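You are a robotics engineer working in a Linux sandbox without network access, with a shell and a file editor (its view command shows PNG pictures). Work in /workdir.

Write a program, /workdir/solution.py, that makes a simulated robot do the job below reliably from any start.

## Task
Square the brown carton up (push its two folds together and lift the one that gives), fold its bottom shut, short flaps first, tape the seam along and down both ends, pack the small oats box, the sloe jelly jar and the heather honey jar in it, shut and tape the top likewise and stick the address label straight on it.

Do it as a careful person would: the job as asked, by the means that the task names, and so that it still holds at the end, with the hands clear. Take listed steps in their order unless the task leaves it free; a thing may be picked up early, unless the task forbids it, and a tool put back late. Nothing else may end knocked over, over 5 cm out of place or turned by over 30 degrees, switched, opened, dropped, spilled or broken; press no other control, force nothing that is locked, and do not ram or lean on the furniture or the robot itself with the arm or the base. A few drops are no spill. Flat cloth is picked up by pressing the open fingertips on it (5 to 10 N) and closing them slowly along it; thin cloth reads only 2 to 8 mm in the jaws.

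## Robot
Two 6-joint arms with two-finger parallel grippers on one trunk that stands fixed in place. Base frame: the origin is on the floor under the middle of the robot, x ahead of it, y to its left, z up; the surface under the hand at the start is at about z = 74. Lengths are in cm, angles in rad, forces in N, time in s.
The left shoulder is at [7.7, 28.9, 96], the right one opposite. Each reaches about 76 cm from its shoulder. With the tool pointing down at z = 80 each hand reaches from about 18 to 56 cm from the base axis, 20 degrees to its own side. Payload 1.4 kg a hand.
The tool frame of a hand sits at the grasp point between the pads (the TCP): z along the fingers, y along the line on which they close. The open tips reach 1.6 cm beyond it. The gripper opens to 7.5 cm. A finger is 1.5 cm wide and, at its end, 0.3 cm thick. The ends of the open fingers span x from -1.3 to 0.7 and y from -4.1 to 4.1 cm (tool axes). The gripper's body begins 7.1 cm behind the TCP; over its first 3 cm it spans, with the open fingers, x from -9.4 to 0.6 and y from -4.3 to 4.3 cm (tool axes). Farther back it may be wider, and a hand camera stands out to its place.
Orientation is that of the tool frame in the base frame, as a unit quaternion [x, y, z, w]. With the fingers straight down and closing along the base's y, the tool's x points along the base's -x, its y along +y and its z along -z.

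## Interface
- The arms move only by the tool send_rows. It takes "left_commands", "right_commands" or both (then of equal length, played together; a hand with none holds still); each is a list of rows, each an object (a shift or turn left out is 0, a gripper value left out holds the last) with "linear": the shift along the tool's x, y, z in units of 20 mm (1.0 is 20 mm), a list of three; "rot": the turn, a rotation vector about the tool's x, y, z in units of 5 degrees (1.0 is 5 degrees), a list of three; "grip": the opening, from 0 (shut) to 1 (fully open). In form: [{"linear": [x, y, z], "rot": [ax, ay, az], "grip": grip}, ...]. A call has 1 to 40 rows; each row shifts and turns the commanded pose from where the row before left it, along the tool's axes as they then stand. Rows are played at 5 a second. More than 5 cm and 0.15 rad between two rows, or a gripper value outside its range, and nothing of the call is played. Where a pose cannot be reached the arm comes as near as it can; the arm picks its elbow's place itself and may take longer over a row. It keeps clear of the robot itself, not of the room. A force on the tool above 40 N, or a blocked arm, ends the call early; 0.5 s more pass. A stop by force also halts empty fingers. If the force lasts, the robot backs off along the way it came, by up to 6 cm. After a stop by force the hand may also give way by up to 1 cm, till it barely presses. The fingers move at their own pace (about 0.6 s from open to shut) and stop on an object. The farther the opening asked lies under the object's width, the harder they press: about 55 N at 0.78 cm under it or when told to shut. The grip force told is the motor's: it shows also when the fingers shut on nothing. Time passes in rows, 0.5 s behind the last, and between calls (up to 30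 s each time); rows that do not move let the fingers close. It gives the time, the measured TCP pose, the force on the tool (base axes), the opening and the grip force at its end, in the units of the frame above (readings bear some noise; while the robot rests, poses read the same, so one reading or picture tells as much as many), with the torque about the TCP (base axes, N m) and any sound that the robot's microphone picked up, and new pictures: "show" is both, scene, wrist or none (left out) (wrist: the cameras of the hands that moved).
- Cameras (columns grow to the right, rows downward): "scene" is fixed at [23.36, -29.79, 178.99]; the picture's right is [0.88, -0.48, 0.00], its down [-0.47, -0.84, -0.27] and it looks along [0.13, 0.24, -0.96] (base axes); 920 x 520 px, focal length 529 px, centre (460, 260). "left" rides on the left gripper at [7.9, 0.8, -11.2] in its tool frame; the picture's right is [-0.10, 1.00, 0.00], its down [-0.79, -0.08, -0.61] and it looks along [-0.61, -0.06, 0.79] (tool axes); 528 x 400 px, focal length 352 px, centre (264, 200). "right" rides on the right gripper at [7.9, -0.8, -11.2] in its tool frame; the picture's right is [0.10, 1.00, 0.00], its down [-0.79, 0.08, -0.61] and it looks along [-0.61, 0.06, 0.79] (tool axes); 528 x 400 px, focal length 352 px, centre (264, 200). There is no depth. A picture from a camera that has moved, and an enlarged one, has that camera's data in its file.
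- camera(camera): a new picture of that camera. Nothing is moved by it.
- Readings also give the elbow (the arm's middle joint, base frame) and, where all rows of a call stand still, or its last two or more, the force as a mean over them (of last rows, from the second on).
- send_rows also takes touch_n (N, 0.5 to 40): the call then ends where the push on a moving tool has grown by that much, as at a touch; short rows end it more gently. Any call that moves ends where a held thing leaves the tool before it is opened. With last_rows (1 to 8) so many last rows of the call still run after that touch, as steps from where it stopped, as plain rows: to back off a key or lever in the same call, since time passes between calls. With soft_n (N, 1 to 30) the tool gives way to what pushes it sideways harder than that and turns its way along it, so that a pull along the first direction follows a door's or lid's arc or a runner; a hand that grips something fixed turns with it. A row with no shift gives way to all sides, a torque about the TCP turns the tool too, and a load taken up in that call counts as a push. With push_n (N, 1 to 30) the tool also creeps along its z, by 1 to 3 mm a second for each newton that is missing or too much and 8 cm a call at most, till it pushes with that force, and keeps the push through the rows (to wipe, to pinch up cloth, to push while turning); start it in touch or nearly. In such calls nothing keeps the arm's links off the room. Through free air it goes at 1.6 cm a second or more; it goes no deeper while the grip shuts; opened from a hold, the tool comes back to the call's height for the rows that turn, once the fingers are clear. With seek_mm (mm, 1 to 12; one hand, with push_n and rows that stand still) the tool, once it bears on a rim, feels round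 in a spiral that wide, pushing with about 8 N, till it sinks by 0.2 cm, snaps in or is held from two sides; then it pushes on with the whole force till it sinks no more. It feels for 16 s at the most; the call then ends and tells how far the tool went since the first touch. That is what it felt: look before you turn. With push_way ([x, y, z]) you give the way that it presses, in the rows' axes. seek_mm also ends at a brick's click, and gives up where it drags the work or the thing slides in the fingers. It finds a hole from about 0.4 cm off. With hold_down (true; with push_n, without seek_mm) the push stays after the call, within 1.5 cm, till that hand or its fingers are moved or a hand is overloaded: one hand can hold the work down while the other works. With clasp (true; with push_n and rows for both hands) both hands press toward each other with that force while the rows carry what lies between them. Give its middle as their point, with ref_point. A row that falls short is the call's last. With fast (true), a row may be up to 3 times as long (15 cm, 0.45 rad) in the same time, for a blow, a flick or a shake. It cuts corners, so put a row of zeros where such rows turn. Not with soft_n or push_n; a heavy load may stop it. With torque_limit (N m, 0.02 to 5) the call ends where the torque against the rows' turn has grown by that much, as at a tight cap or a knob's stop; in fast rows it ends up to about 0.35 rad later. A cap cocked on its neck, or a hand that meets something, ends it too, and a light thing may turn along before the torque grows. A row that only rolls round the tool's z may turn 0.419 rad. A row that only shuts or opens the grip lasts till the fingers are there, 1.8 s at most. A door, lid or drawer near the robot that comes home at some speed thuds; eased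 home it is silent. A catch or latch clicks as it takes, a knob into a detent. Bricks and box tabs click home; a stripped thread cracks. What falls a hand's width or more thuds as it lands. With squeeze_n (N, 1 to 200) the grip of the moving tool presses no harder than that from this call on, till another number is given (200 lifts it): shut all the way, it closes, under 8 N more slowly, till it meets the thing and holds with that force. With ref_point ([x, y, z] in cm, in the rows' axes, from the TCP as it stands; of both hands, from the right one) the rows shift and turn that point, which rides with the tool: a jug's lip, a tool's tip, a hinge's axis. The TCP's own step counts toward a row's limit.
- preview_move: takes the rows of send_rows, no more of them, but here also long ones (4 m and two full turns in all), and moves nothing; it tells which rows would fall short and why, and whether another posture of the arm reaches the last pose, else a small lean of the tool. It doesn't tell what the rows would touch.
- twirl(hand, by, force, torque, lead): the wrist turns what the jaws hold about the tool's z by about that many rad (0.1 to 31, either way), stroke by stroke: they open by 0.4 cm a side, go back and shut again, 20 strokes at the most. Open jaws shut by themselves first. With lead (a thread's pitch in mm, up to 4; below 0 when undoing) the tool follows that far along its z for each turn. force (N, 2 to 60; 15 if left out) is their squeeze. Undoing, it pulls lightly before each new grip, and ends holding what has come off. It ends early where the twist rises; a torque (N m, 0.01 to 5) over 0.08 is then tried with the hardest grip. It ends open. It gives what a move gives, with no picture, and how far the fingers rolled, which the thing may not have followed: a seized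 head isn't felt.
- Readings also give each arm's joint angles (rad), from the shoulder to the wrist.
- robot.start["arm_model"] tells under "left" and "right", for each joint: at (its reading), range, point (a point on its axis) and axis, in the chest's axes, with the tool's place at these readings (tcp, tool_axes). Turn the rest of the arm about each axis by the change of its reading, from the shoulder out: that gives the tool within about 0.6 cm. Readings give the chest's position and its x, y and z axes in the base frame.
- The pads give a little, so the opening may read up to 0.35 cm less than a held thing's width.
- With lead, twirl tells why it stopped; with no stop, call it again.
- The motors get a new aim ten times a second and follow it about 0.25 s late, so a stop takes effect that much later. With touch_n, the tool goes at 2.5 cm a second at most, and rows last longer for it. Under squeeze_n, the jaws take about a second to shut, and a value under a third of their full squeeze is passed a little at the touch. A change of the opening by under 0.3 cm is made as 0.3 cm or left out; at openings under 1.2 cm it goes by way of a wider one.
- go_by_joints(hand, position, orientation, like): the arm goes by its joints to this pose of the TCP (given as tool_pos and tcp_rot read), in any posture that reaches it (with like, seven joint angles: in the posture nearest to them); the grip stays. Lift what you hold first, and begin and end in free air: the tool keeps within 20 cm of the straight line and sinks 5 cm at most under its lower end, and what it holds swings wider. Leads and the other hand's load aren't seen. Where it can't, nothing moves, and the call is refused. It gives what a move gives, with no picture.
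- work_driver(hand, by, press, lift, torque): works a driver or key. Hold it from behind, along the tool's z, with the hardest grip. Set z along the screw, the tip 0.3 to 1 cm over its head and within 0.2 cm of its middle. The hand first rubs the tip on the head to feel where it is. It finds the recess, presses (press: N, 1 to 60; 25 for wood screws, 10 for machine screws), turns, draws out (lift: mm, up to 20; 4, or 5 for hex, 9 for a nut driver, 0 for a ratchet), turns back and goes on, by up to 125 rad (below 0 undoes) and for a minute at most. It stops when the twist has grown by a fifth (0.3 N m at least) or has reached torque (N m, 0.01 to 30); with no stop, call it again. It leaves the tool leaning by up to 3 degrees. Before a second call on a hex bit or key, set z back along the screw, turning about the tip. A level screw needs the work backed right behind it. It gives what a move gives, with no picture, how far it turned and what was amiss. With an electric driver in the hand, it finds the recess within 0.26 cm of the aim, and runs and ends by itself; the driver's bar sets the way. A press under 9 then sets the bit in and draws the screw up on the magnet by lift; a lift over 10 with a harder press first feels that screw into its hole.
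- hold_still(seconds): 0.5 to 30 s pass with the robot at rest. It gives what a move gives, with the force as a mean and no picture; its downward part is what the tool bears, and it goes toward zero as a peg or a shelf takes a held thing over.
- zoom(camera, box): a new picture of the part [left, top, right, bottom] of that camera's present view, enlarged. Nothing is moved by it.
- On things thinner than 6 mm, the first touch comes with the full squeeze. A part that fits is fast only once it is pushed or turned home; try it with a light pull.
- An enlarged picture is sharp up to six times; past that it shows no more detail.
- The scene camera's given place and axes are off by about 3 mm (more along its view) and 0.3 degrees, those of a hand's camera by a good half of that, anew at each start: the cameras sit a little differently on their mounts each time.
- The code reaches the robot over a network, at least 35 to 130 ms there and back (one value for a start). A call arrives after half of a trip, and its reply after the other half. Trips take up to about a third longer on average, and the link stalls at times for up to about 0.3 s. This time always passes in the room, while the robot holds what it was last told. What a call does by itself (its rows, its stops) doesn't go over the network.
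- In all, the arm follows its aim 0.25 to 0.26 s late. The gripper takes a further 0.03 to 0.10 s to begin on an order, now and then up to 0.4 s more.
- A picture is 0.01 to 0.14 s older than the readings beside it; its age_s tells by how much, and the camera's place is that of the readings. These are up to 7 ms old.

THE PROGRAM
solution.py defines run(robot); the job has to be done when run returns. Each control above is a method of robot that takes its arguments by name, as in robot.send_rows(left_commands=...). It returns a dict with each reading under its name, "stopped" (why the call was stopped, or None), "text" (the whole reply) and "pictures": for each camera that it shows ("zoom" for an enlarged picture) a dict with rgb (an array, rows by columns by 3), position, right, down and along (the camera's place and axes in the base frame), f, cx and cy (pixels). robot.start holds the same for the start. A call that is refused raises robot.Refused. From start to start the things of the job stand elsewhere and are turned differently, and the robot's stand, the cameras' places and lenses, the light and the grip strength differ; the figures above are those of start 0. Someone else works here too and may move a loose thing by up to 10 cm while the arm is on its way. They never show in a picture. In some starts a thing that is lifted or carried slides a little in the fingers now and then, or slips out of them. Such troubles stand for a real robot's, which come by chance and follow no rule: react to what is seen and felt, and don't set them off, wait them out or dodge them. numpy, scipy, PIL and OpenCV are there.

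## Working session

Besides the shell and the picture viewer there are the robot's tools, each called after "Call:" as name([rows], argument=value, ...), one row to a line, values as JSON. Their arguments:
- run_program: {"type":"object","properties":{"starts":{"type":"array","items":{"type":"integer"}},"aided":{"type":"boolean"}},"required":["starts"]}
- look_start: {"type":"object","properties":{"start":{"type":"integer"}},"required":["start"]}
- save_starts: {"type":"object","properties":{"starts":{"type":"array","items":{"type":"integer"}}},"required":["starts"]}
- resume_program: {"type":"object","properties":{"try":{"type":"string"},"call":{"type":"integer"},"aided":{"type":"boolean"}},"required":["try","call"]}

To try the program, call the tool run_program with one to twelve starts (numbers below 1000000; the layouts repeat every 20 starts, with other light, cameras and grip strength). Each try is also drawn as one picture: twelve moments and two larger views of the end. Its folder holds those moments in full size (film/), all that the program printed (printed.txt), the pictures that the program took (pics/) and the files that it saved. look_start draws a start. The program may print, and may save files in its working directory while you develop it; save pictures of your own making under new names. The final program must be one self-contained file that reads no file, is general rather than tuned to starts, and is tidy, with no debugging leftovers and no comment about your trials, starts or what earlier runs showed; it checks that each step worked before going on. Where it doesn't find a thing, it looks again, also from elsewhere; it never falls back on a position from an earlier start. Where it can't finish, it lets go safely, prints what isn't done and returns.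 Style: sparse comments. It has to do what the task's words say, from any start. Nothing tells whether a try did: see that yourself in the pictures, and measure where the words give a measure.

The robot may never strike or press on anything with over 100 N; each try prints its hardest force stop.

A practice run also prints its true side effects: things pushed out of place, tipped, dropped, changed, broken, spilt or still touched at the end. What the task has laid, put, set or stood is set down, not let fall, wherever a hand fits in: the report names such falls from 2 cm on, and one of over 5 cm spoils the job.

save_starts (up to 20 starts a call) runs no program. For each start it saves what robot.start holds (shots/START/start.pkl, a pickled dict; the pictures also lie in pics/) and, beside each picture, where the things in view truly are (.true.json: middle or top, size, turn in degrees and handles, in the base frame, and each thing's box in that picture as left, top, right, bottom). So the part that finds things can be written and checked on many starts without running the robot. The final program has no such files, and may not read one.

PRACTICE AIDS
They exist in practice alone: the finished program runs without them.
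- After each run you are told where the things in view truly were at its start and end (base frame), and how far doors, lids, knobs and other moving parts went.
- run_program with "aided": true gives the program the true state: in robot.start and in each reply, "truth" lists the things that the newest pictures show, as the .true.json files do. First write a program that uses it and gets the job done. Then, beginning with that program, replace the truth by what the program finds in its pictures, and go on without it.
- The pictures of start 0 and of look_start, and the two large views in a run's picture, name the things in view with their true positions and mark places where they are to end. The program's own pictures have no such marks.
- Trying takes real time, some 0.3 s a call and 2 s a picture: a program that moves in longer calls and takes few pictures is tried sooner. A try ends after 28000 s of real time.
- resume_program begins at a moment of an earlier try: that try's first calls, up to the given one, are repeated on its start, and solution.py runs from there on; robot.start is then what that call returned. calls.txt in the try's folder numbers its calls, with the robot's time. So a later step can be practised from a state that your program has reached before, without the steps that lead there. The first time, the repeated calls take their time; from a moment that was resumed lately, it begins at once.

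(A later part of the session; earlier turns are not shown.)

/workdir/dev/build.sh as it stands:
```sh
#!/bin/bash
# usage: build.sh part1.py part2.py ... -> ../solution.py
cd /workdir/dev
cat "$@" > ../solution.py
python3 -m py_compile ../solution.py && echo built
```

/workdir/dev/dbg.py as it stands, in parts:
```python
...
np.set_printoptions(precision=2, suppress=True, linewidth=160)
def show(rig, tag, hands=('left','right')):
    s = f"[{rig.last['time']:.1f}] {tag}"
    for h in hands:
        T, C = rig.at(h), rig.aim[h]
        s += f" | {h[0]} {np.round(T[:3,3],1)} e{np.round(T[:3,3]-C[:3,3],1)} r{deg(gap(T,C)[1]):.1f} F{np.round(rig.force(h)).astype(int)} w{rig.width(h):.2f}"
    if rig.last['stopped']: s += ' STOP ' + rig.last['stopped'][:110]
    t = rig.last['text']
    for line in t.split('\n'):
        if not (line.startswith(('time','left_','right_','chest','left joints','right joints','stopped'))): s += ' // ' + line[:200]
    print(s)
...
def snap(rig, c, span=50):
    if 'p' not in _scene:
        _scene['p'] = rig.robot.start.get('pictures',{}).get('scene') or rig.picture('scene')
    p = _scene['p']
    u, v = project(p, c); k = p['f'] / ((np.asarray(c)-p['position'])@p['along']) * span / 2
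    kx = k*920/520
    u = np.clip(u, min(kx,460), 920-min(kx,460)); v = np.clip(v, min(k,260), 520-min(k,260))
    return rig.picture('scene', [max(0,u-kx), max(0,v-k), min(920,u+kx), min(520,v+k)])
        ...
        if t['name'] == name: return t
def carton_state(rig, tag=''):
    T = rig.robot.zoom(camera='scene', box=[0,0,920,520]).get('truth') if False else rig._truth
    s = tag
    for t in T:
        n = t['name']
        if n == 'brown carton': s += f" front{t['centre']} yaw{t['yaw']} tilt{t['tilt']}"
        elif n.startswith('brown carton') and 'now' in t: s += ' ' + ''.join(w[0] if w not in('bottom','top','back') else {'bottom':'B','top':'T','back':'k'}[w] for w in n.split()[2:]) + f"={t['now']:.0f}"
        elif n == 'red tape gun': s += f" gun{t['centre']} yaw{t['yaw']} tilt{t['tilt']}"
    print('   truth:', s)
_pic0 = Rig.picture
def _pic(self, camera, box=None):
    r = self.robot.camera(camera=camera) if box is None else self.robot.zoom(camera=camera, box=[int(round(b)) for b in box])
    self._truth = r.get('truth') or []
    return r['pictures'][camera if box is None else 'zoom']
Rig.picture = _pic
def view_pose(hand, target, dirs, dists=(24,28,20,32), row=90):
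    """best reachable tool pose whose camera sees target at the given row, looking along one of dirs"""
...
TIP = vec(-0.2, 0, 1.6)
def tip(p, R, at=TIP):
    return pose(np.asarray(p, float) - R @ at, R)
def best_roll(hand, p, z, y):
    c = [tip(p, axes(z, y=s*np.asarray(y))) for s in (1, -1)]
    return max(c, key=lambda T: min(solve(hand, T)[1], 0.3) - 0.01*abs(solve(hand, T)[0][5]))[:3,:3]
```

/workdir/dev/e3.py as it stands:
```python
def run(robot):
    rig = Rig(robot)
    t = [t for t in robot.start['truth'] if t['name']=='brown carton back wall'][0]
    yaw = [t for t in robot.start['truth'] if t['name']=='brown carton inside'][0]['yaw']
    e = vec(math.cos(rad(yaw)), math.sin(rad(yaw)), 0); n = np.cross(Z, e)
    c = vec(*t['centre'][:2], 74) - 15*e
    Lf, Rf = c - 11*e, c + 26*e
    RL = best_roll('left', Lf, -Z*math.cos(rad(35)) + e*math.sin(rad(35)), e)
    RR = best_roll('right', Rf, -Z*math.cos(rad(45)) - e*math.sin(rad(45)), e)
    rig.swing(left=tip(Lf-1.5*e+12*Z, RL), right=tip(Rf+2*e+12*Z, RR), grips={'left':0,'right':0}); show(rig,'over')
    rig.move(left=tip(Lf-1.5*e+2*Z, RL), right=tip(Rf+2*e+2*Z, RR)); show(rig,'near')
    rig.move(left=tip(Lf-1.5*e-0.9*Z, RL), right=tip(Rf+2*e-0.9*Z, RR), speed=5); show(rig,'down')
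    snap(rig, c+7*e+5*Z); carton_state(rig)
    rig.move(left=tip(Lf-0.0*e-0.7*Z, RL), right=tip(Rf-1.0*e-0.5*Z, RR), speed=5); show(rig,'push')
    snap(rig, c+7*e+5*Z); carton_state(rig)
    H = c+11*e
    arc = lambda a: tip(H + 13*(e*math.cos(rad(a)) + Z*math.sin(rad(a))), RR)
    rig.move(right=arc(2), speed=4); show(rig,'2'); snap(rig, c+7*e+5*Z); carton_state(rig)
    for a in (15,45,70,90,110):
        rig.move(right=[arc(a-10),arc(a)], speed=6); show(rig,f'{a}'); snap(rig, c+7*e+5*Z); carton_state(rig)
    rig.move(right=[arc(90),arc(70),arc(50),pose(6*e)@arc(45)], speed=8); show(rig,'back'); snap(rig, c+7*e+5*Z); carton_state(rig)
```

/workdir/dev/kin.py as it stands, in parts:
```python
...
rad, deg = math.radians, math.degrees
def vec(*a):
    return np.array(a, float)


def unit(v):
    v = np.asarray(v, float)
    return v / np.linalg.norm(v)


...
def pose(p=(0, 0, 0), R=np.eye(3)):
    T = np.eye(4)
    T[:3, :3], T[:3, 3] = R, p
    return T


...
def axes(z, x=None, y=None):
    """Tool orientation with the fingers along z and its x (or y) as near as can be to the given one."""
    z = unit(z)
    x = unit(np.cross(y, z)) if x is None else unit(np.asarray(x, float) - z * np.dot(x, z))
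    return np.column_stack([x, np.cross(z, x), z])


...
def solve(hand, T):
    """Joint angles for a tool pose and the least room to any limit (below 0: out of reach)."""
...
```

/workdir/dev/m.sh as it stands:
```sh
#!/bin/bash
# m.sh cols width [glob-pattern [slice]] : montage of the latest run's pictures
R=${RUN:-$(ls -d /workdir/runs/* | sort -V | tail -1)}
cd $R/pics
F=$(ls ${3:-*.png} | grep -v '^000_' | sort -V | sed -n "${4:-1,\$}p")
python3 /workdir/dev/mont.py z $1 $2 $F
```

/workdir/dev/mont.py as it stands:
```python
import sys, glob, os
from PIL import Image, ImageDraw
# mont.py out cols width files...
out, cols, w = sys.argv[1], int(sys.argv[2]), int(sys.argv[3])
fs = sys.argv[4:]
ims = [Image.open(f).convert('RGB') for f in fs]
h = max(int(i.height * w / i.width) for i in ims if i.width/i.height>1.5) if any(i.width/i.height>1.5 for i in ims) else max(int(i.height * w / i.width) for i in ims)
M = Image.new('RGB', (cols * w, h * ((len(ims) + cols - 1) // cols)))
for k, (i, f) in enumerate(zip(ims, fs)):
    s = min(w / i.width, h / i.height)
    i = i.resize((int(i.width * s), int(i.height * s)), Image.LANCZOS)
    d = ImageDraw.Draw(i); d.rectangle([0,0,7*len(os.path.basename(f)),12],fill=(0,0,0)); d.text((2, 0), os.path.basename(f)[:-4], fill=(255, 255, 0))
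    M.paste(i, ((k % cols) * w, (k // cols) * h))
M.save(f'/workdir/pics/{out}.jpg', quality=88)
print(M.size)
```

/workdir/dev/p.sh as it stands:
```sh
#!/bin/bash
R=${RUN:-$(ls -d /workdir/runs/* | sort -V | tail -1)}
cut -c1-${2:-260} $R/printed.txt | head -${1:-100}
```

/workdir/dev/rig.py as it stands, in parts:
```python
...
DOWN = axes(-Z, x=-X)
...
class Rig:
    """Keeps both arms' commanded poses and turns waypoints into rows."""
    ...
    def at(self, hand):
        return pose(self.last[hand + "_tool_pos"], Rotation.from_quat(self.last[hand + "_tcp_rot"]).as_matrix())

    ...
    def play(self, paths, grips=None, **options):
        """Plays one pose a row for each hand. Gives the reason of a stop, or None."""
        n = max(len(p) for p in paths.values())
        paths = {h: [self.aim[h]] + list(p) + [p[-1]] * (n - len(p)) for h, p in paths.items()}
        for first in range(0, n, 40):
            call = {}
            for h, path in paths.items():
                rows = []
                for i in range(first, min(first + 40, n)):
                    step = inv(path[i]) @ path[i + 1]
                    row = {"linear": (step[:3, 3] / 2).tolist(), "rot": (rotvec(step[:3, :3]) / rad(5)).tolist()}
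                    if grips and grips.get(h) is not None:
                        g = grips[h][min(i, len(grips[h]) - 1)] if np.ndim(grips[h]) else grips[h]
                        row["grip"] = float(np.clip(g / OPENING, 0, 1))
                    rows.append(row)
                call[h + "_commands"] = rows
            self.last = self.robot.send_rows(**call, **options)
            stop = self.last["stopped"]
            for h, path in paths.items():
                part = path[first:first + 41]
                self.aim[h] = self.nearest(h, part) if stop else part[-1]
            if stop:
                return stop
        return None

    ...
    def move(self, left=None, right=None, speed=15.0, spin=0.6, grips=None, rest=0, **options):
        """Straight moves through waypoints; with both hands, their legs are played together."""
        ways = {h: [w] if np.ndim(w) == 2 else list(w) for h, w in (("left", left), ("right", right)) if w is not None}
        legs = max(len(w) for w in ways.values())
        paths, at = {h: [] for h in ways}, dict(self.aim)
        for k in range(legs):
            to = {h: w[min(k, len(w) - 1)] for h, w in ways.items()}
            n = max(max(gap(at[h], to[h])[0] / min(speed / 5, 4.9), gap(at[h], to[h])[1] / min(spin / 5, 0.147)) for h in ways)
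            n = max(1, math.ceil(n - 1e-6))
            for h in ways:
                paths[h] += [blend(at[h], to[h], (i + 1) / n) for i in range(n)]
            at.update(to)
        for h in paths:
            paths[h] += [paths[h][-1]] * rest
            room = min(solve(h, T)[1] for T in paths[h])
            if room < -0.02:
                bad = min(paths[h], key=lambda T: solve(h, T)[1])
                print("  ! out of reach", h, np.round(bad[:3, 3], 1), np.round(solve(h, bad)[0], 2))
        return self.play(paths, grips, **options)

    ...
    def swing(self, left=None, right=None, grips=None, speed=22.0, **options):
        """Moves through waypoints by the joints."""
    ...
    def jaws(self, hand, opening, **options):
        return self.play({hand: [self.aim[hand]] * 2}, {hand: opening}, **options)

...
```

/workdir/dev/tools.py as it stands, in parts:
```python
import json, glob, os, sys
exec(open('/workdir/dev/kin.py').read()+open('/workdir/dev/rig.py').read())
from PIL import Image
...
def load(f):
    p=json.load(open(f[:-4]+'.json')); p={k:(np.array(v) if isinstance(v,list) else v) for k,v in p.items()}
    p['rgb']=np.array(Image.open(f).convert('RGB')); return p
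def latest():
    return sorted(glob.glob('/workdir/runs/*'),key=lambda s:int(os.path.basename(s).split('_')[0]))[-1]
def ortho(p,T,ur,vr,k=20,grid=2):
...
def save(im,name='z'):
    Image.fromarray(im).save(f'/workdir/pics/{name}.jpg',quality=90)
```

View /workdir/pics/z.jpg

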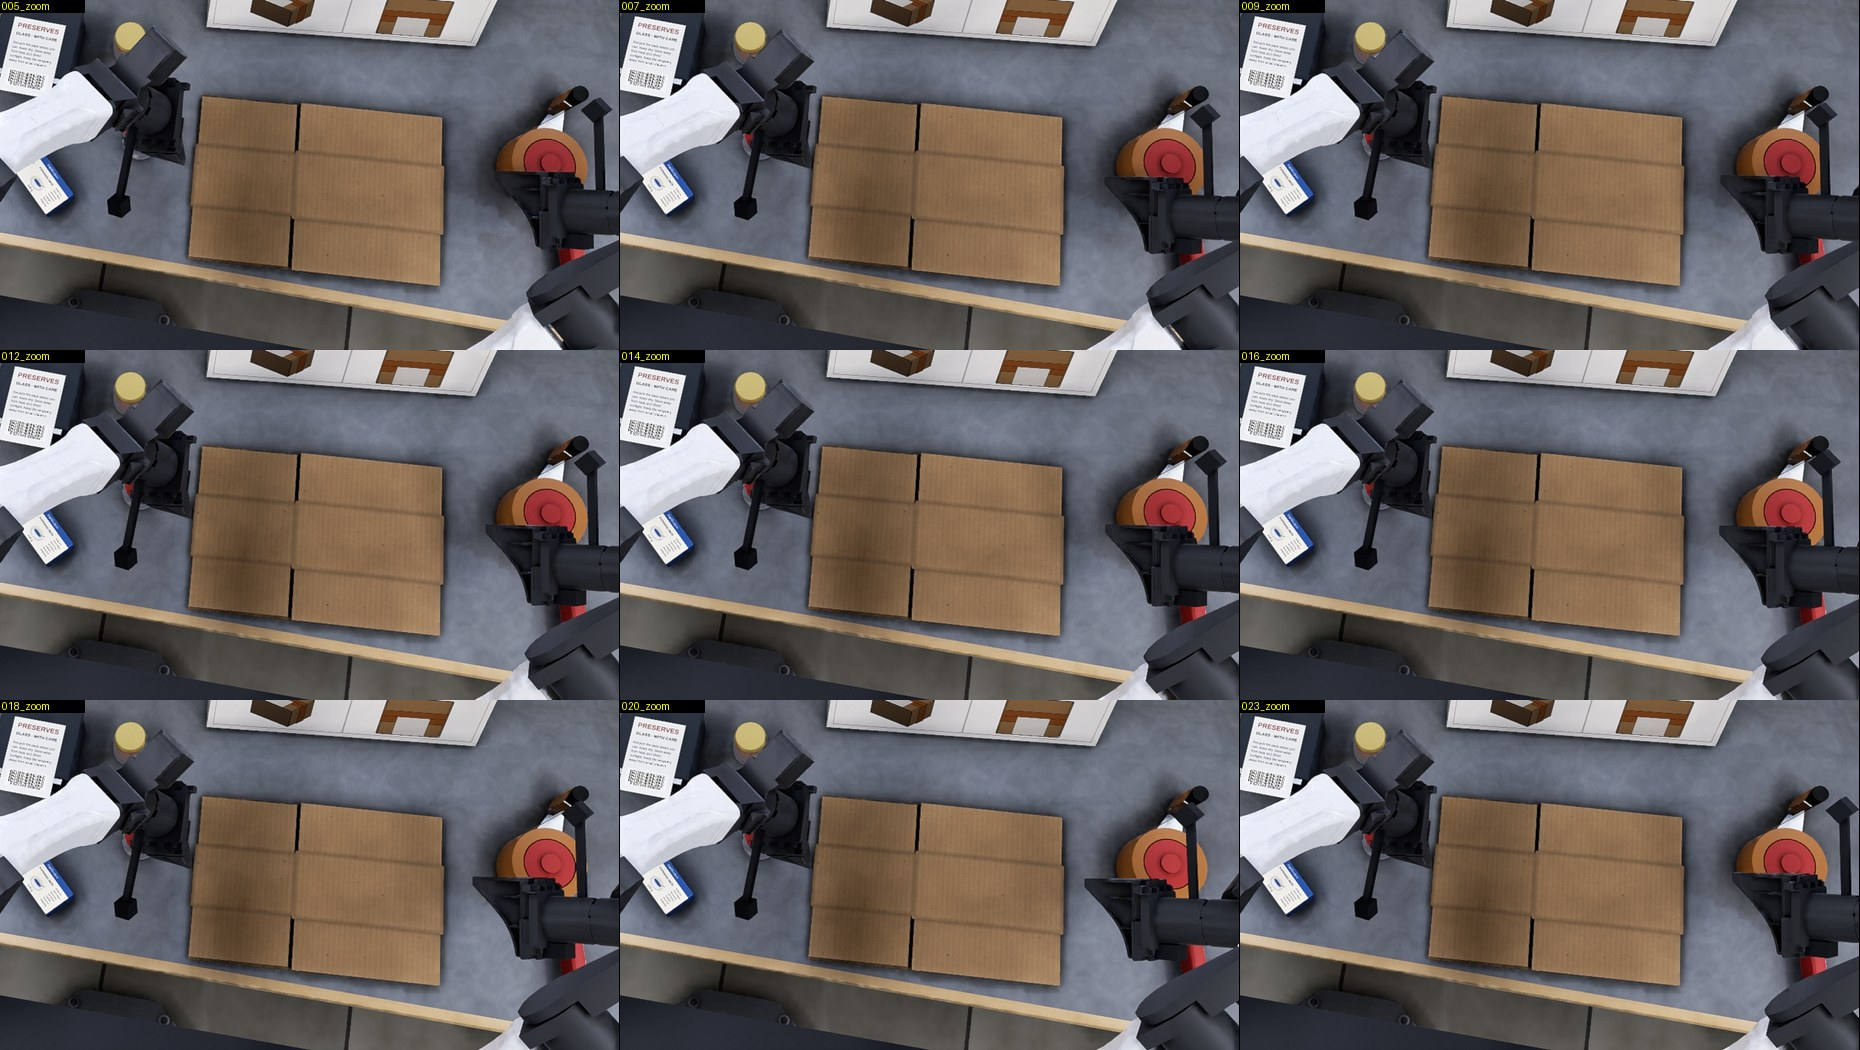

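```bash
cd /workdir/dev && cat > mock.py <<'EOF'
"""Kinematic dry run of solution.py: only checks reach and row limits."""
import sys, pickle, json, numpy as np, importlib.util, os
from scipy.spatial.transform import Rotation
spec = importlib.util.spec_from_file_location('sol', '/workdir/solution.py'); sol = importlib.util.module_from_spec(spec); spec.loader.exec_module(sol)
class Mock:
    class Refused(Exception): pass
    def __init__(s, n, start=None):
        s.start = pickle.load(open(f'/workdir/shots/{n}/start.pkl','rb'))
        T = {}
        for c in ['scene','left','right']:
            for t in json.load(open(f'/workdir/shots/{n}/pics/000_{c}.true.json'))['things']: T[t['name']] = t
        s.start['truth'] = list(T.values())
        if start: s.start.update(start)
        s.T = {h: sol.pose(s.start[h+'_tool_pos'], Rotation.from_quat(s.start[h+'_tcp_rot']).as_matrix()) for h in sol.SIDE}
        s.t = 0; s.n = 0; s.w = {h: s.start[h+'_width'] for h in sol.SIDE}
    def reply(s):
        r = dict(s.start); r['time'] = s.t; r['text'] = ''; r['stopped'] = None
        for h in sol.SIDE:
            r[h+'_tool_pos'] = s.T[h][:3,3].tolist(); r[h+'_tcp_rot'] = Rotation.from_matrix(s.T[h][:3,:3]).as_quat().tolist(); r[h+'_width'] = s.w[h]
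        r['pictures'] = dict(s.start['pictures']); r['pictures']['zoom'] = r['pictures']['scene']
        return r
    def send_rows(s, left_commands=None, right_commands=None, **o):
        s.n += 1
        for h, rows in (('left', left_commands), ('right', right_commands)):
            if not rows: continue
            assert len(rows) <= 40
            worst = (9, None)
            for r in rows:
                l, a = np.array(r.get('linear',[0,0,0]))*2, np.array(r.get('rot',[0,0,0]))*np.radians(5)
                assert np.linalg.norm(l) <= 5.001 and np.linalg.norm(a) <= 0.1501, (l, a)
                s.T[h] = s.T[h] @ sol.pose(l, Rotation.from_rotvec(a).as_matrix())
                if 'grip' in r: s.w[h] = r['grip']*7.5
                q, room = sol.solve(h, s.T[h])
                if room < worst[0]: worst = (room, q, s.T[h][:3,3])
            if worst[0] < 0.04: print('MOCK call', s.n, h, 'room %.2f' % worst[0], np.round(worst[1],2), np.round(worst[2],1))
        s.t += len(left_commands or right_commands)/5 + 0.6
        return s.reply()
    def camera(s, **k): s.n += 1; return s.reply()
    zoom = hold_still = camera
if __name__ == '__main__':
    os.chdir('/tmp'); sol.QUIET = True
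    start = pickle.load(open(sys.argv[2],'rb')) if len(sys.argv) > 2 else None
    m = Mock(int(sys.argv[1]), start); sol.run(m); print('mock time', round(m.t), 'calls', m.n)
EOF
python3 - <<'EOF'
import re
s=open('/workdir/dev/rig.py').read()
s=s.replace('''            stop = self.last["stopped"]
''','''            stop = self.last["stopped"] or ("out of reach" if "out of reach" in self.last["text"] else None)
''')
s=s.replace('''            room = min(solve(h, T)[1] for T in paths[h])
            if room < -0.02:
                bad = min(paths[h], key=lambda T: solve(h, T)[1])
                print("  ! out of reach", h, np.round(bad[:3, 3], 1), np.round(solve(h, bad)[0], 2))
''','')
open('/workdir/dev/rig.py','w').write(s)
s=open('/workdir/dev/dbg.py').read()
s=s.replace("def show(rig, tag, hands=('left','right')):\n","QUIET = False\ndef show(rig, tag, hands=('left','right')):\n    if QUIET: return\n")
s=s.replace("def carton_state(rig, tag=''):\n","def carton_state(rig, tag=''):\n    if QUIET: return\n")
s=s.replace("    self._truth = r.get('truth') or []\n","""    self._truth = r.get('truth') or []
    LOG.append({'cam':camera,'truth':self._truth,'left':self.at('left'),'right':self.at('right'),'last':{k:v for k,v in self.last.items() if k!='pictures'}})
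    if not QUIET: pickle.dump(LOG, open('log.pkl','wb'))
""").replace("_pic0 = Rig.picture","LOG = []")
s+='''
def choose(hand, points, z, y=None, x=None, cone=25, at=TIP):
    """orientation near the wanted one that keeps room at all points"""
    best = None
    for R0 in ([axes(z, y=s*np.asarray(y)) for s in (1,-1)] if y is not None else [axes(z, x=x)]):
        for a in np.linspace(-cone, cone, 7):
            for b in np.linspace(-cone, cone, 7):
                for c in (-cone, 0, cone):
                    rv = np.radians([a,b,c]); R = R0 @ Rotation.from_rotvec(rv).as_matrix()
                    sc = min(0.2, min(solve(hand, tip(p, R, at))[1] for p in points))*5 - np.linalg.norm(rv)
                    if best is None or sc > best[0]: best = (sc, R)
    return best[1]
'''
open('/workdir/dev/dbg.py','w').write(s)
s=open('/workdir/dev/e3.py').read()
s=s.replace("RR = best_roll('right', Rf, -Z*math.cos(rad(45)) - e*math.sin(rad(45)), e)","RR = axes(-Z*math.cos(rad(35)) + unit(-e+0.6*n)*math.sin(rad(35)), y=-e)")
s=s.replace("    rig.swing(left=tip(Lf-1.5*e+12*Z, RL)","""    rig.swing(left=pose((35,25,98),DOWN), right=pose((45,-22,92),axes(X,x=-Y)), grips={'right':0}); snap(rig,(37,-22,92),24)
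    rig.swing(right=pose((45,-22,92),axes(X,x=-Z))); snap(rig,(37,-22,92),24)
    rig.jaws('right',7.5); snap(rig,(37,-22,92),24)
    rig.swing(left=tip(Lf-1.5*e+12*Z, RL)""")
open('/workdir/dev/e3.py','w').write(s)
EOF
./build.sh kin.py rig.py dbg.py e3.py; python3 mock.py 13
```

```text
built
MOCK call 1 right room -0.00 [ 0.51  0.64  2.73 -1.54  2.08 -1.57] [ 44.4 -22.3  86.9]
MOCK call 3 right room -0.00 [ 0.48  0.59  2.74 -1.54  2.05 -1.32] [ 44.5 -22.9  87.2]
MOCK call 5 right room 0.00 [ 0.34  0.33  2.82 -1.53  1.91  0.  ] [ 44.8 -22.1  90.9]
mock time 27 calls 26
```

```bash
cd /workdir/dev && sed -i 's/(45,-22,92)/(52,-22,95)/g; s/(37,-22,92)/(44,-22,95)/g' e3.py && ./build.sh kin.py rig.py dbg.py e3.py; python3 mock.py 13
```

```text
built
mock time 27 calls 26
```

Call:
run_program(starts=[13], aided=true)

```text
start 13: the program ran to its end; ended at 29 s after 26 calls; force stops 0; side effects: parcel jam is still touched; picture: runs/006_start13/film.png
truly, at the start (base frame, cm): small oats box middle [33.7, 13.1, 75.8], turned -134.0 degrees; brown carton inside top [35.1, -20.0, 81.8], turned -86.0 degrees; sloe jelly jar middle [42.3, 0.0, 77.1], turned -162.0 degrees; heather honey jar middle [56.8, 4.0, 77.1], turned 83.0 degrees; address label middle [50.6, 17.5, 81.5], turned -91.0 degrees; brown carton left bottom flap middle [30.8, -16.8, 74.8], turned to 0.0 degrees (shut 90.0, open 0.0); brown carton front bottom flap middle [30.7, -20.3, 74.2], turned to 0.0 degrees (shut 90.0, open 0.0); brown carton left wall middle [39.3, -16.2, 74.8], turned to 2.0 degrees (shut 90.0, open 0.0); brown carton back bottom flap middle [31.6, -35.3, 75.1], turned to 0.0 degrees (shut 90.0, open 0.0); brown carton back wall middle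 [40.5, -34.7, 75.1], turned to 178.0 degrees (shut 90.0, open 0.0); brown carton left top flap middle [47.8, -15.7, 74.8], turned to 0.0 degrees (shut 90.0, open 0.0); brown carton front top flap middle [48.4, -19.2, 74.2], turned to 0.0 degrees (shut 90.0, open 0.0); brown carton back top flap middle [49.3, -34.1, 75.1], turned to 0.0 degrees (shut 90.0, open 0.0); label feeder middle [53.2, 17.4, 77.7], turned -91.0 degrees; carton leaflet middle [74.1, -27.2, 87.3], turned -85.0 degrees
truly, at the end (base frame, cm): brown carton middle [39.4, -18.3, 74.2], turned -86.0 degrees; small oats box middle [33.7, 13.1, 75.8], turned -134.0 degrees; brown carton inside top [34.9, -18.6, 81.8], turned -86.0 degrees; sloe jelly jar middle [42.4, -0.7, 77.4], turned -161.0 degrees; heather honey jar middle [56.8, 4.0, 77.1], turned 83.0 degrees; address label middle [50.6, 17.5, 81.5], turned -91.0 degrees; brown carton left wall middle [39.1, -14.8, 74.8], turned to 2.0 degrees (shut 90.0, open 0.0); brown carton left top flap middle [47.6, -14.2, 74.8], turned to 0.0 degrees (shut 90.0, open 0.0); brown carton left bottom flap middle [30.7, -15.3, 74.8], turned to 0.0 degrees (shut 90.0, open 0.0); brown carton front top flap middle [48.2, -17.7, 74.2], turned to 0.0 degrees (shut 90.0, open 0.0); brown carton right wall middle [40.6, -36.8, 74.4], turned to 2.0 degrees (shut 90.0, open 0.0); brown carton front bottom flap middle [30.5, -18.8, 74.2], turned to 0.0 degrees (shut 90.0, open 0.0); red tape gun middle [44.7, -60.5, 76.9], turned 11.0 degrees; brown carton back wall middle [40.3, -33.2, 75.1], turned to 178.0 degrees (shut 90.0, open 0.0); brown carton right top flap middle [49.0, -36.2, 74.4], turned to -0.0 degrees (shut 90.0, open 0.0); brown carton back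 bottom flap middle [31.5, -33.8, 75.1], turned to 0.0 degrees (shut 90.0, open 0.0)
truly, parts that move: brown carton left bottom flap turns from 90 (shut) to 0 (open) degrees: 0 at the start, 0 to 0 on the way, 0 at the end; brown carton front bottom flap turns from 90 (shut) to 0 (open) degrees: 0 at the start, 0 to 0 on the way, 0 at the end; brown carton left wall turns from 90 (shut) to 0 (open) degrees: 2 at the start, 2 to 2 on the way, 2 at the end; brown carton back bottom flap turns from 90 (shut) to 0 (open) degrees: 0 at the start, 0 to 0 on the way, 0 at the end; brown carton back wall turns from 90 (shut) to 0 (open) degrees: 178 at the start, 178 to 178 on the way, 178 at the end; brown carton left top flap turns from 90 (shut) to 0 (open) degrees: 0 at the start, 0 to 0 on the way, 0 at the end; brown carton front top flap turns from 90 (shut) to 0 (open) degrees: 0 at the start, 0 to 0 on the way, 0 at the end; brown carton back top flap turns from 90 (shut) to 0 (open) degrees: 0 at the start, 0 to 0 on the way, 0 at the end
F[1 0 1] w0.00 | r [ 41.1 -48.8  77.9] e[ 0.3 -0.3  0.7] r0.8 F[0 1 1] w0.00
[14.9] down | l [39.2 -7.5 77.8] e[ 0.8 -1.1  3.4] r4.2 F[-5  4 12] w0.00 | r [ 41.1 -48.8  75.6] e[ 0.3 -0.3  1.2] r0.8 F[-1  0  5] w0.00
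   truth:  front[39.5, -19.7, 74.2] yaw-86.0 tilt0 lw=2 lTf=0 gun[44.7, -60.5, 76.9] yaw11.0 tilt0 lBf=0 kw=178 fTf=0 fBf=0 kBf=0 kTf=0
[16.4] push | l [39.  -8.  77.8] e[ 0.6 -0.1  3.1] r2.4 F[-5  7 12] w0.00 | r [ 41.2 -47.7  75.6] e[ 0.6 -2.2  0.8] r3.7 F[ 1 -6  5] w0.00
   truth:  front[39.5, -19.7, 74.2] yaw-86.0 tilt0 lw=2 lTf=0 lBf=0 gun[44.7, -60.5, 76.9] yaw11.0 tilt0 kw=178 fTf=0 fBf=0 kBf=0 kTf=0
[17.4] 2 | l [39.  -8.  77.8] e[ 0.6 -0.1  3.2] r2.4 F[-4  5 10] w0.00 | r [ 41.  -45.9  75.6] e[ 0.5 -1.4 -0.1] r2.4 F[ 2 -4  2] w0.00
   truth:  front[39.5, -19.3, 74.2] yaw-87.0 tilt0 lw=2 lTf=0 kw=178 lBf=0 fTf=0 kBf=0 gun[44.7, -60.5, 76.9] yaw11.0 tilt0 kTf=0 fBf=0
[18.7] 15 | l [39.  -8.  77.8] e[ 0.6 -0.2  3.2] r2.4 F[-4  5  9] w0.00 | r [ 40.3 -44.5  77.9] e[-0.2 -0.4 -0.7] r1.0 F[ 1 -1  0] w0.00
   truth:  front[39.4, -18.3, 74.2] yaw-86.0 tilt0 lw=2 lTf=0 kw=178 lBf=0 fTf=0 kBf=0 fBf=0 kTf=0 gun[44.7, -60.5, 76.9] yaw11.0 tilt0
[20.6] 45 | l [39.1 -8.1 77.8] e[ 0.7 -0.2  3.2] r2.4 F[-4  4 10] w0.00 | r [ 40.4 -41.2  83.8] e[ 0.1 -0.5 -0.6] r0.9 F[ 2 -2 -1] w0.00
   truth:  front[39.4, -18.3, 74.2] yaw-86.0 tilt0 lw=2 lTf=0 lBf=0 kw=178 fTf=0 fBf=0 kBf=0 kTf=0 gun[44.7, -60.5, 76.9] yaw11.0 tilt0
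[22.3] 70 | l [39.1 -8.1 77.8] e[ 0.7 -0.2  3.2] r2.4 F[-3  4 10] w0.00 | r [ 39.8 -36.3  87. ] e[-0.2 -0.4 -0.5] r1.0 F[ 2 -2  0] w0.00
   truth:  front[39.4, -18.3, 74.2] yaw-86.0 tilt0 lw=2 lTf=0 lBf=0 kw=178 fTf=0 fBf=0 kBf=0 kTf=0 gun[44.7, -60.5, 76.9] yaw11.0 tilt0
[23.7] 90 | l [39.1 -8.1 77.8] e[ 0.7 -0.2  3.2] r2.4 F[-4  4 10] w0.00 | r [ 39.6 -31.7  88. ] e[-0.  -0.2 -0.2] r0.5 F[ 4 -1  0] w0.00
   truth:  front[39.4, -18.3, 74.2] yaw-86.0 tilt0 lw=2 lTf=0 lBf=0 kw=178 fTf=0 fBf=0 kBf=0 kTf=0 gun[44.7, -60.5, 76.9] yaw11.0 tilt0
[25.2] 110 | l [39.1 -8.1 77.8] e[ 0.7 -0.3  3.2] r2.5 F[-3  4 10] w0.00 | r [ 39.3 -27.1  87.2] e[-0.  -0.  -0.2] r0.8 F[ 0 -1  0] w0.00
   truth:  front[39.4, -18.3, 74.2] yaw-86.0 tilt0 lw=2 lTf=0 lBf=0 fTf=0 kw=178 fBf=0 kBf=0 kTf=0
[28.7] back | l [39.1 -8.2 77.8] e[ 0.7 -0.3  3.2] r2.6 F[-4  4 10] w0.00 | r [ 40.7 -46.5  84.6] e[0.  0.2 0.2] r0.5 F[-3  3  0] w0.00
   truth:  front[39.4, -18.3, 74.2] yaw-86.0 tilt0 lw=2 lTf=0 lBf=0 fTf=0 fBf=0 gun[44.7, -60.5, 76.9] yaw11.0 tilt0 kw=178 kBf=0 kTf=0
```

```bash
cd /workdir/dev; ./p.sh 9; ./m.sh 3 620
```

```text
[12.3] over | l [38.4 -6.  87.7] e[0.1 0.3 0.4] r0.7 F[-2  1  1] w0.00 | r [ 40.8 -48.5  87.5] e[-0.1  0.   0.3] r0.6 F[0 0 0] w0.00
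[13.7] near | l [38.9 -6.5 78. ] e[ 0.5 -0.1  0.7] r1.2 F[1 0 1] w0.00 | r [ 41.1 -48.8  77.9] e[ 0.3 -0.3  0.7] r0.8 F[0 1 1] w0.00
[14.9] down | l [39.2 -7.5 77.8] e[ 0.8 -1.1  3.4] r4.2 F[-5  4 12] w0.00 | r [ 41.1 -48.8  75.6] e[ 0.3 -0.3  1.2] r0.8 F[-1  0  5] w0.00
   truth:  front[39.5, -19.7, 74.2] yaw-86.0 tilt0 lw=2 lTf=0 gun[44.7, -60.5, 76.9] yaw11.0 tilt0 lBf=0 kw=178 fTf=0 fBf=0 kBf=0 kTf=0
[16.4] push | l [39.  -8.  77.8] e[ 0.6 -0.1  3.1] r2.4 F[-5  7 12] w0.00 | r [ 41.2 -47.7  75.6] e[ 0.6 -2.2  0.8] r3.7 F[ 1 -6  5] w0.00
   truth:  front[39.5, -19.7, 74.2] yaw-86.0 tilt0 lw=2 lTf=0 lBf=0 gun[44.7, -60.5, 76.9] yaw11.0 tilt0 kw=178 fTf=0 fBf=0 kBf=0 kTf=0
[17.4] 2 | l [39.  -8.  77.8] e[ 0.6 -0.1  3.2] r2.4 F[-4  5 10] w0.00 | r [ 41.  -45.9  75.6] e[ 0.5 -1.4 -0.1] r2.4 F[ 2 -4  2] w0.00
   truth:  front[39.5, -19.3, 74.2] yaw-87.0 tilt0 lw=2 lTf=0 kw=178 lBf=0 fTf=0 kBf=0 gun[44.7, -60.5, 76.9] yaw11.0 tilt0 kTf=0 fBf=0
[18.7] 15 | l [39.  -8.  77.8] e[ 0.6 -0.2  3.2] r2.4 F[-4  5  9] w0.00 | r [ 40.3 -44.5  77.9] e[-0.2 -0.4 -0.7] r1.0 F[ 1 -1  0] w0.00
(1860, 1400)
```

View /workdir/pics/z.jpg

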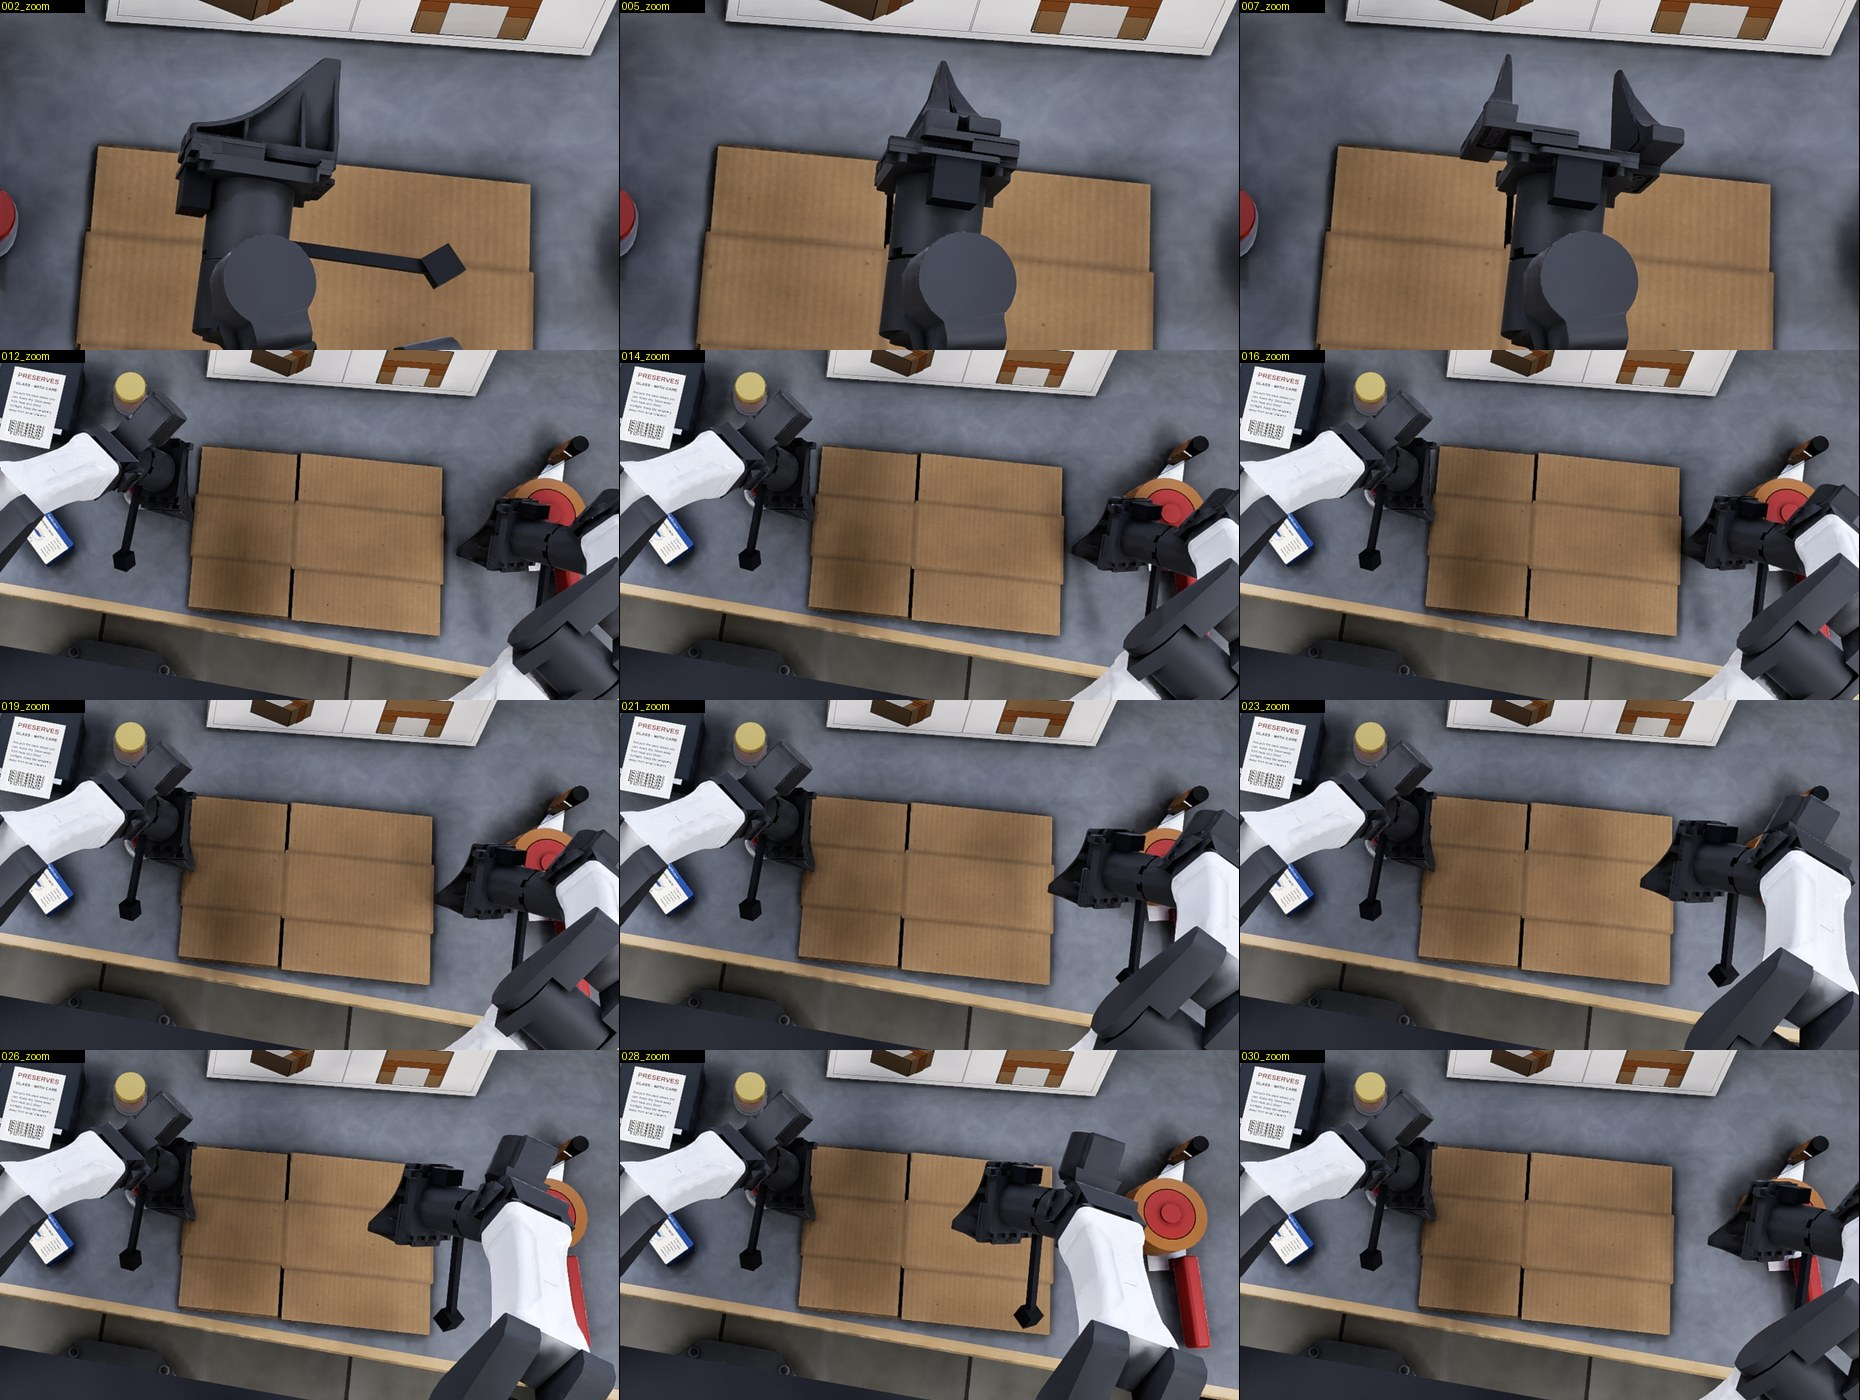

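```bash
cd /workdir/dev; ls $(ls -d ../runs/* | tail -1); python3 - <<'EOF'
from tools import *
import pickle
R=latest(); L=pickle.load(open(glob.glob(R+'/**/log.pkl',recursive=True)[0],'rb'))
fs=sorted(glob.glob(R+'/pics/*zoom.png'))
a=ortho(load(fs[0]),L[0]['right']@pose((0,0,0),np.column_stack([X,Z,-Y])),(-12,12),(-20,3),22,2)
b=ortho(load(fs[1]),L[1]['right']@pose((-4,0,0),np.column_stack([Y,Z,X])),(-9,9),(-20,3),22,2)
c=ortho(load(fs[2]),L[2]['right']@pose((-4,0,0),np.column_stack([Y,Z,X])),(-10,10),(-20,3),22,2)
save(np.clip(np.hstack([a,b,c]).astype(float)*1.5,0,255).astype(np.uint8))
EOF
```

```text
calls.txt
film
film.png
log.pkl
pics
printed.txt
solution.py
```

View /workdir/pics/z.jpg

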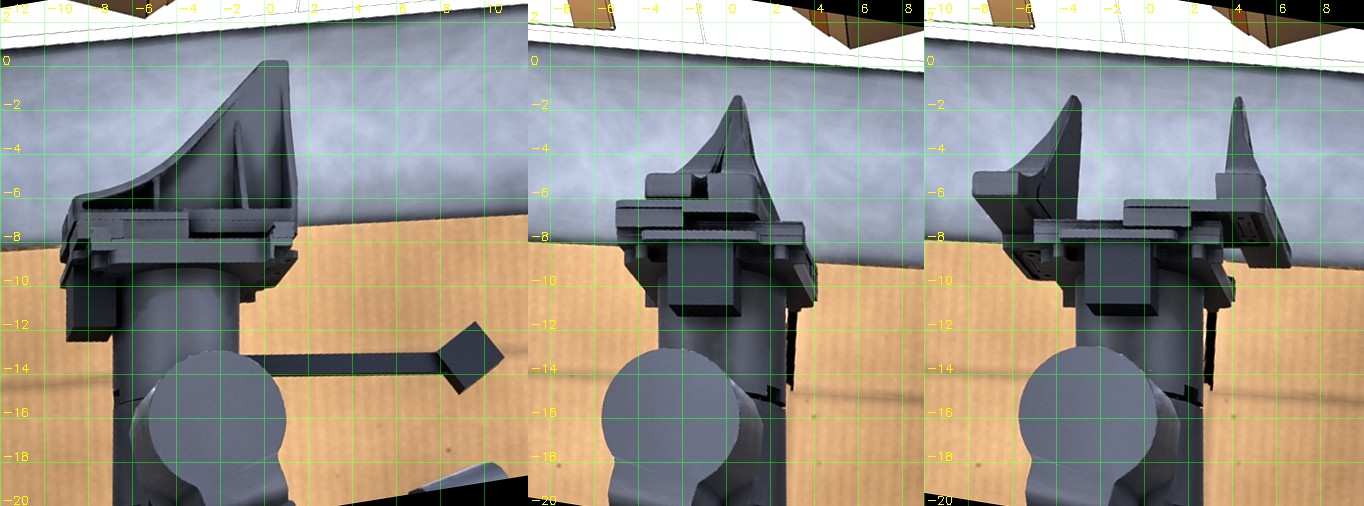

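```bash
cd /workdir/dev && cat > e3.py <<'EOF'

def run(robot):
    rig = Rig(robot)
    t = [t for t in robot.start['truth'] if t['name']=='brown carton back wall'][0]
    yaw = [t for t in robot.start['truth'] if t['name']=='brown carton inside'][0]['yaw']
    e = vec(math.cos(rad(yaw)), math.sin(rad(yaw)), 0); n = np.cross(Z, e)
    c = vec(*t['centre'][:2], 74) - 15*e
    Lf, Rf = c - 11*e, c + 26*e
    RL = best_roll('left', Lf, -Z*math.cos(rad(35)) + e*math.sin(rad(35)), e)
    RR = axes(-Z*math.cos(rad(35)) + unit(-e+0.6*n)*math.sin(rad(35)), y=-e)
    rig.swing(left=tip(Lf-1.5*e+12*Z, RL), right=tip(Rf+2*e+12*Z, RR), grips={'left':0,'right':0})
    rig.move(left=tip(Lf-1.5*e+2*Z, RL), right=tip(Rf+2*e+2*Z, RR))
    rig.move(left=tip(Lf-1.5*e-0.9*Z, RL), right=tip(Rf+2*e-0.9*Z, RR), speed=5); show(rig,'down')
    H = c+11*e
    def see(tag):
        show(rig,tag); snap(rig, c+7*e+5*Z, 40); carton_state(rig)
    rig.move(left=tip(Lf+1.5*e-0.7*Z, RL), right=tip(Rf-3.0*e-0.3*Z, RR), speed=5); see('push')
    arc = lambda a, r=12: tip(H + r*(e*math.cos(rad(a)) + Z*math.sin(rad(a))), RR)
    rig.move(right=arc(8), speed=4); see('8')
    for a in (20,45,70,90,110):
        rig.move(right=[arc(a-10),arc(a)], speed=6); see(f'{a}')
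    rig.move(right=[arc(90),arc(70),arc(50),pose(6*e)@arc(45)], speed=8); see('back')
    robot.hold_still(seconds=5); see('wait')
EOF
./build.sh kin.py rig.py dbg.py e3.py; python3 mock.py 0
```

```text
built
mock time 19 calls 21
```

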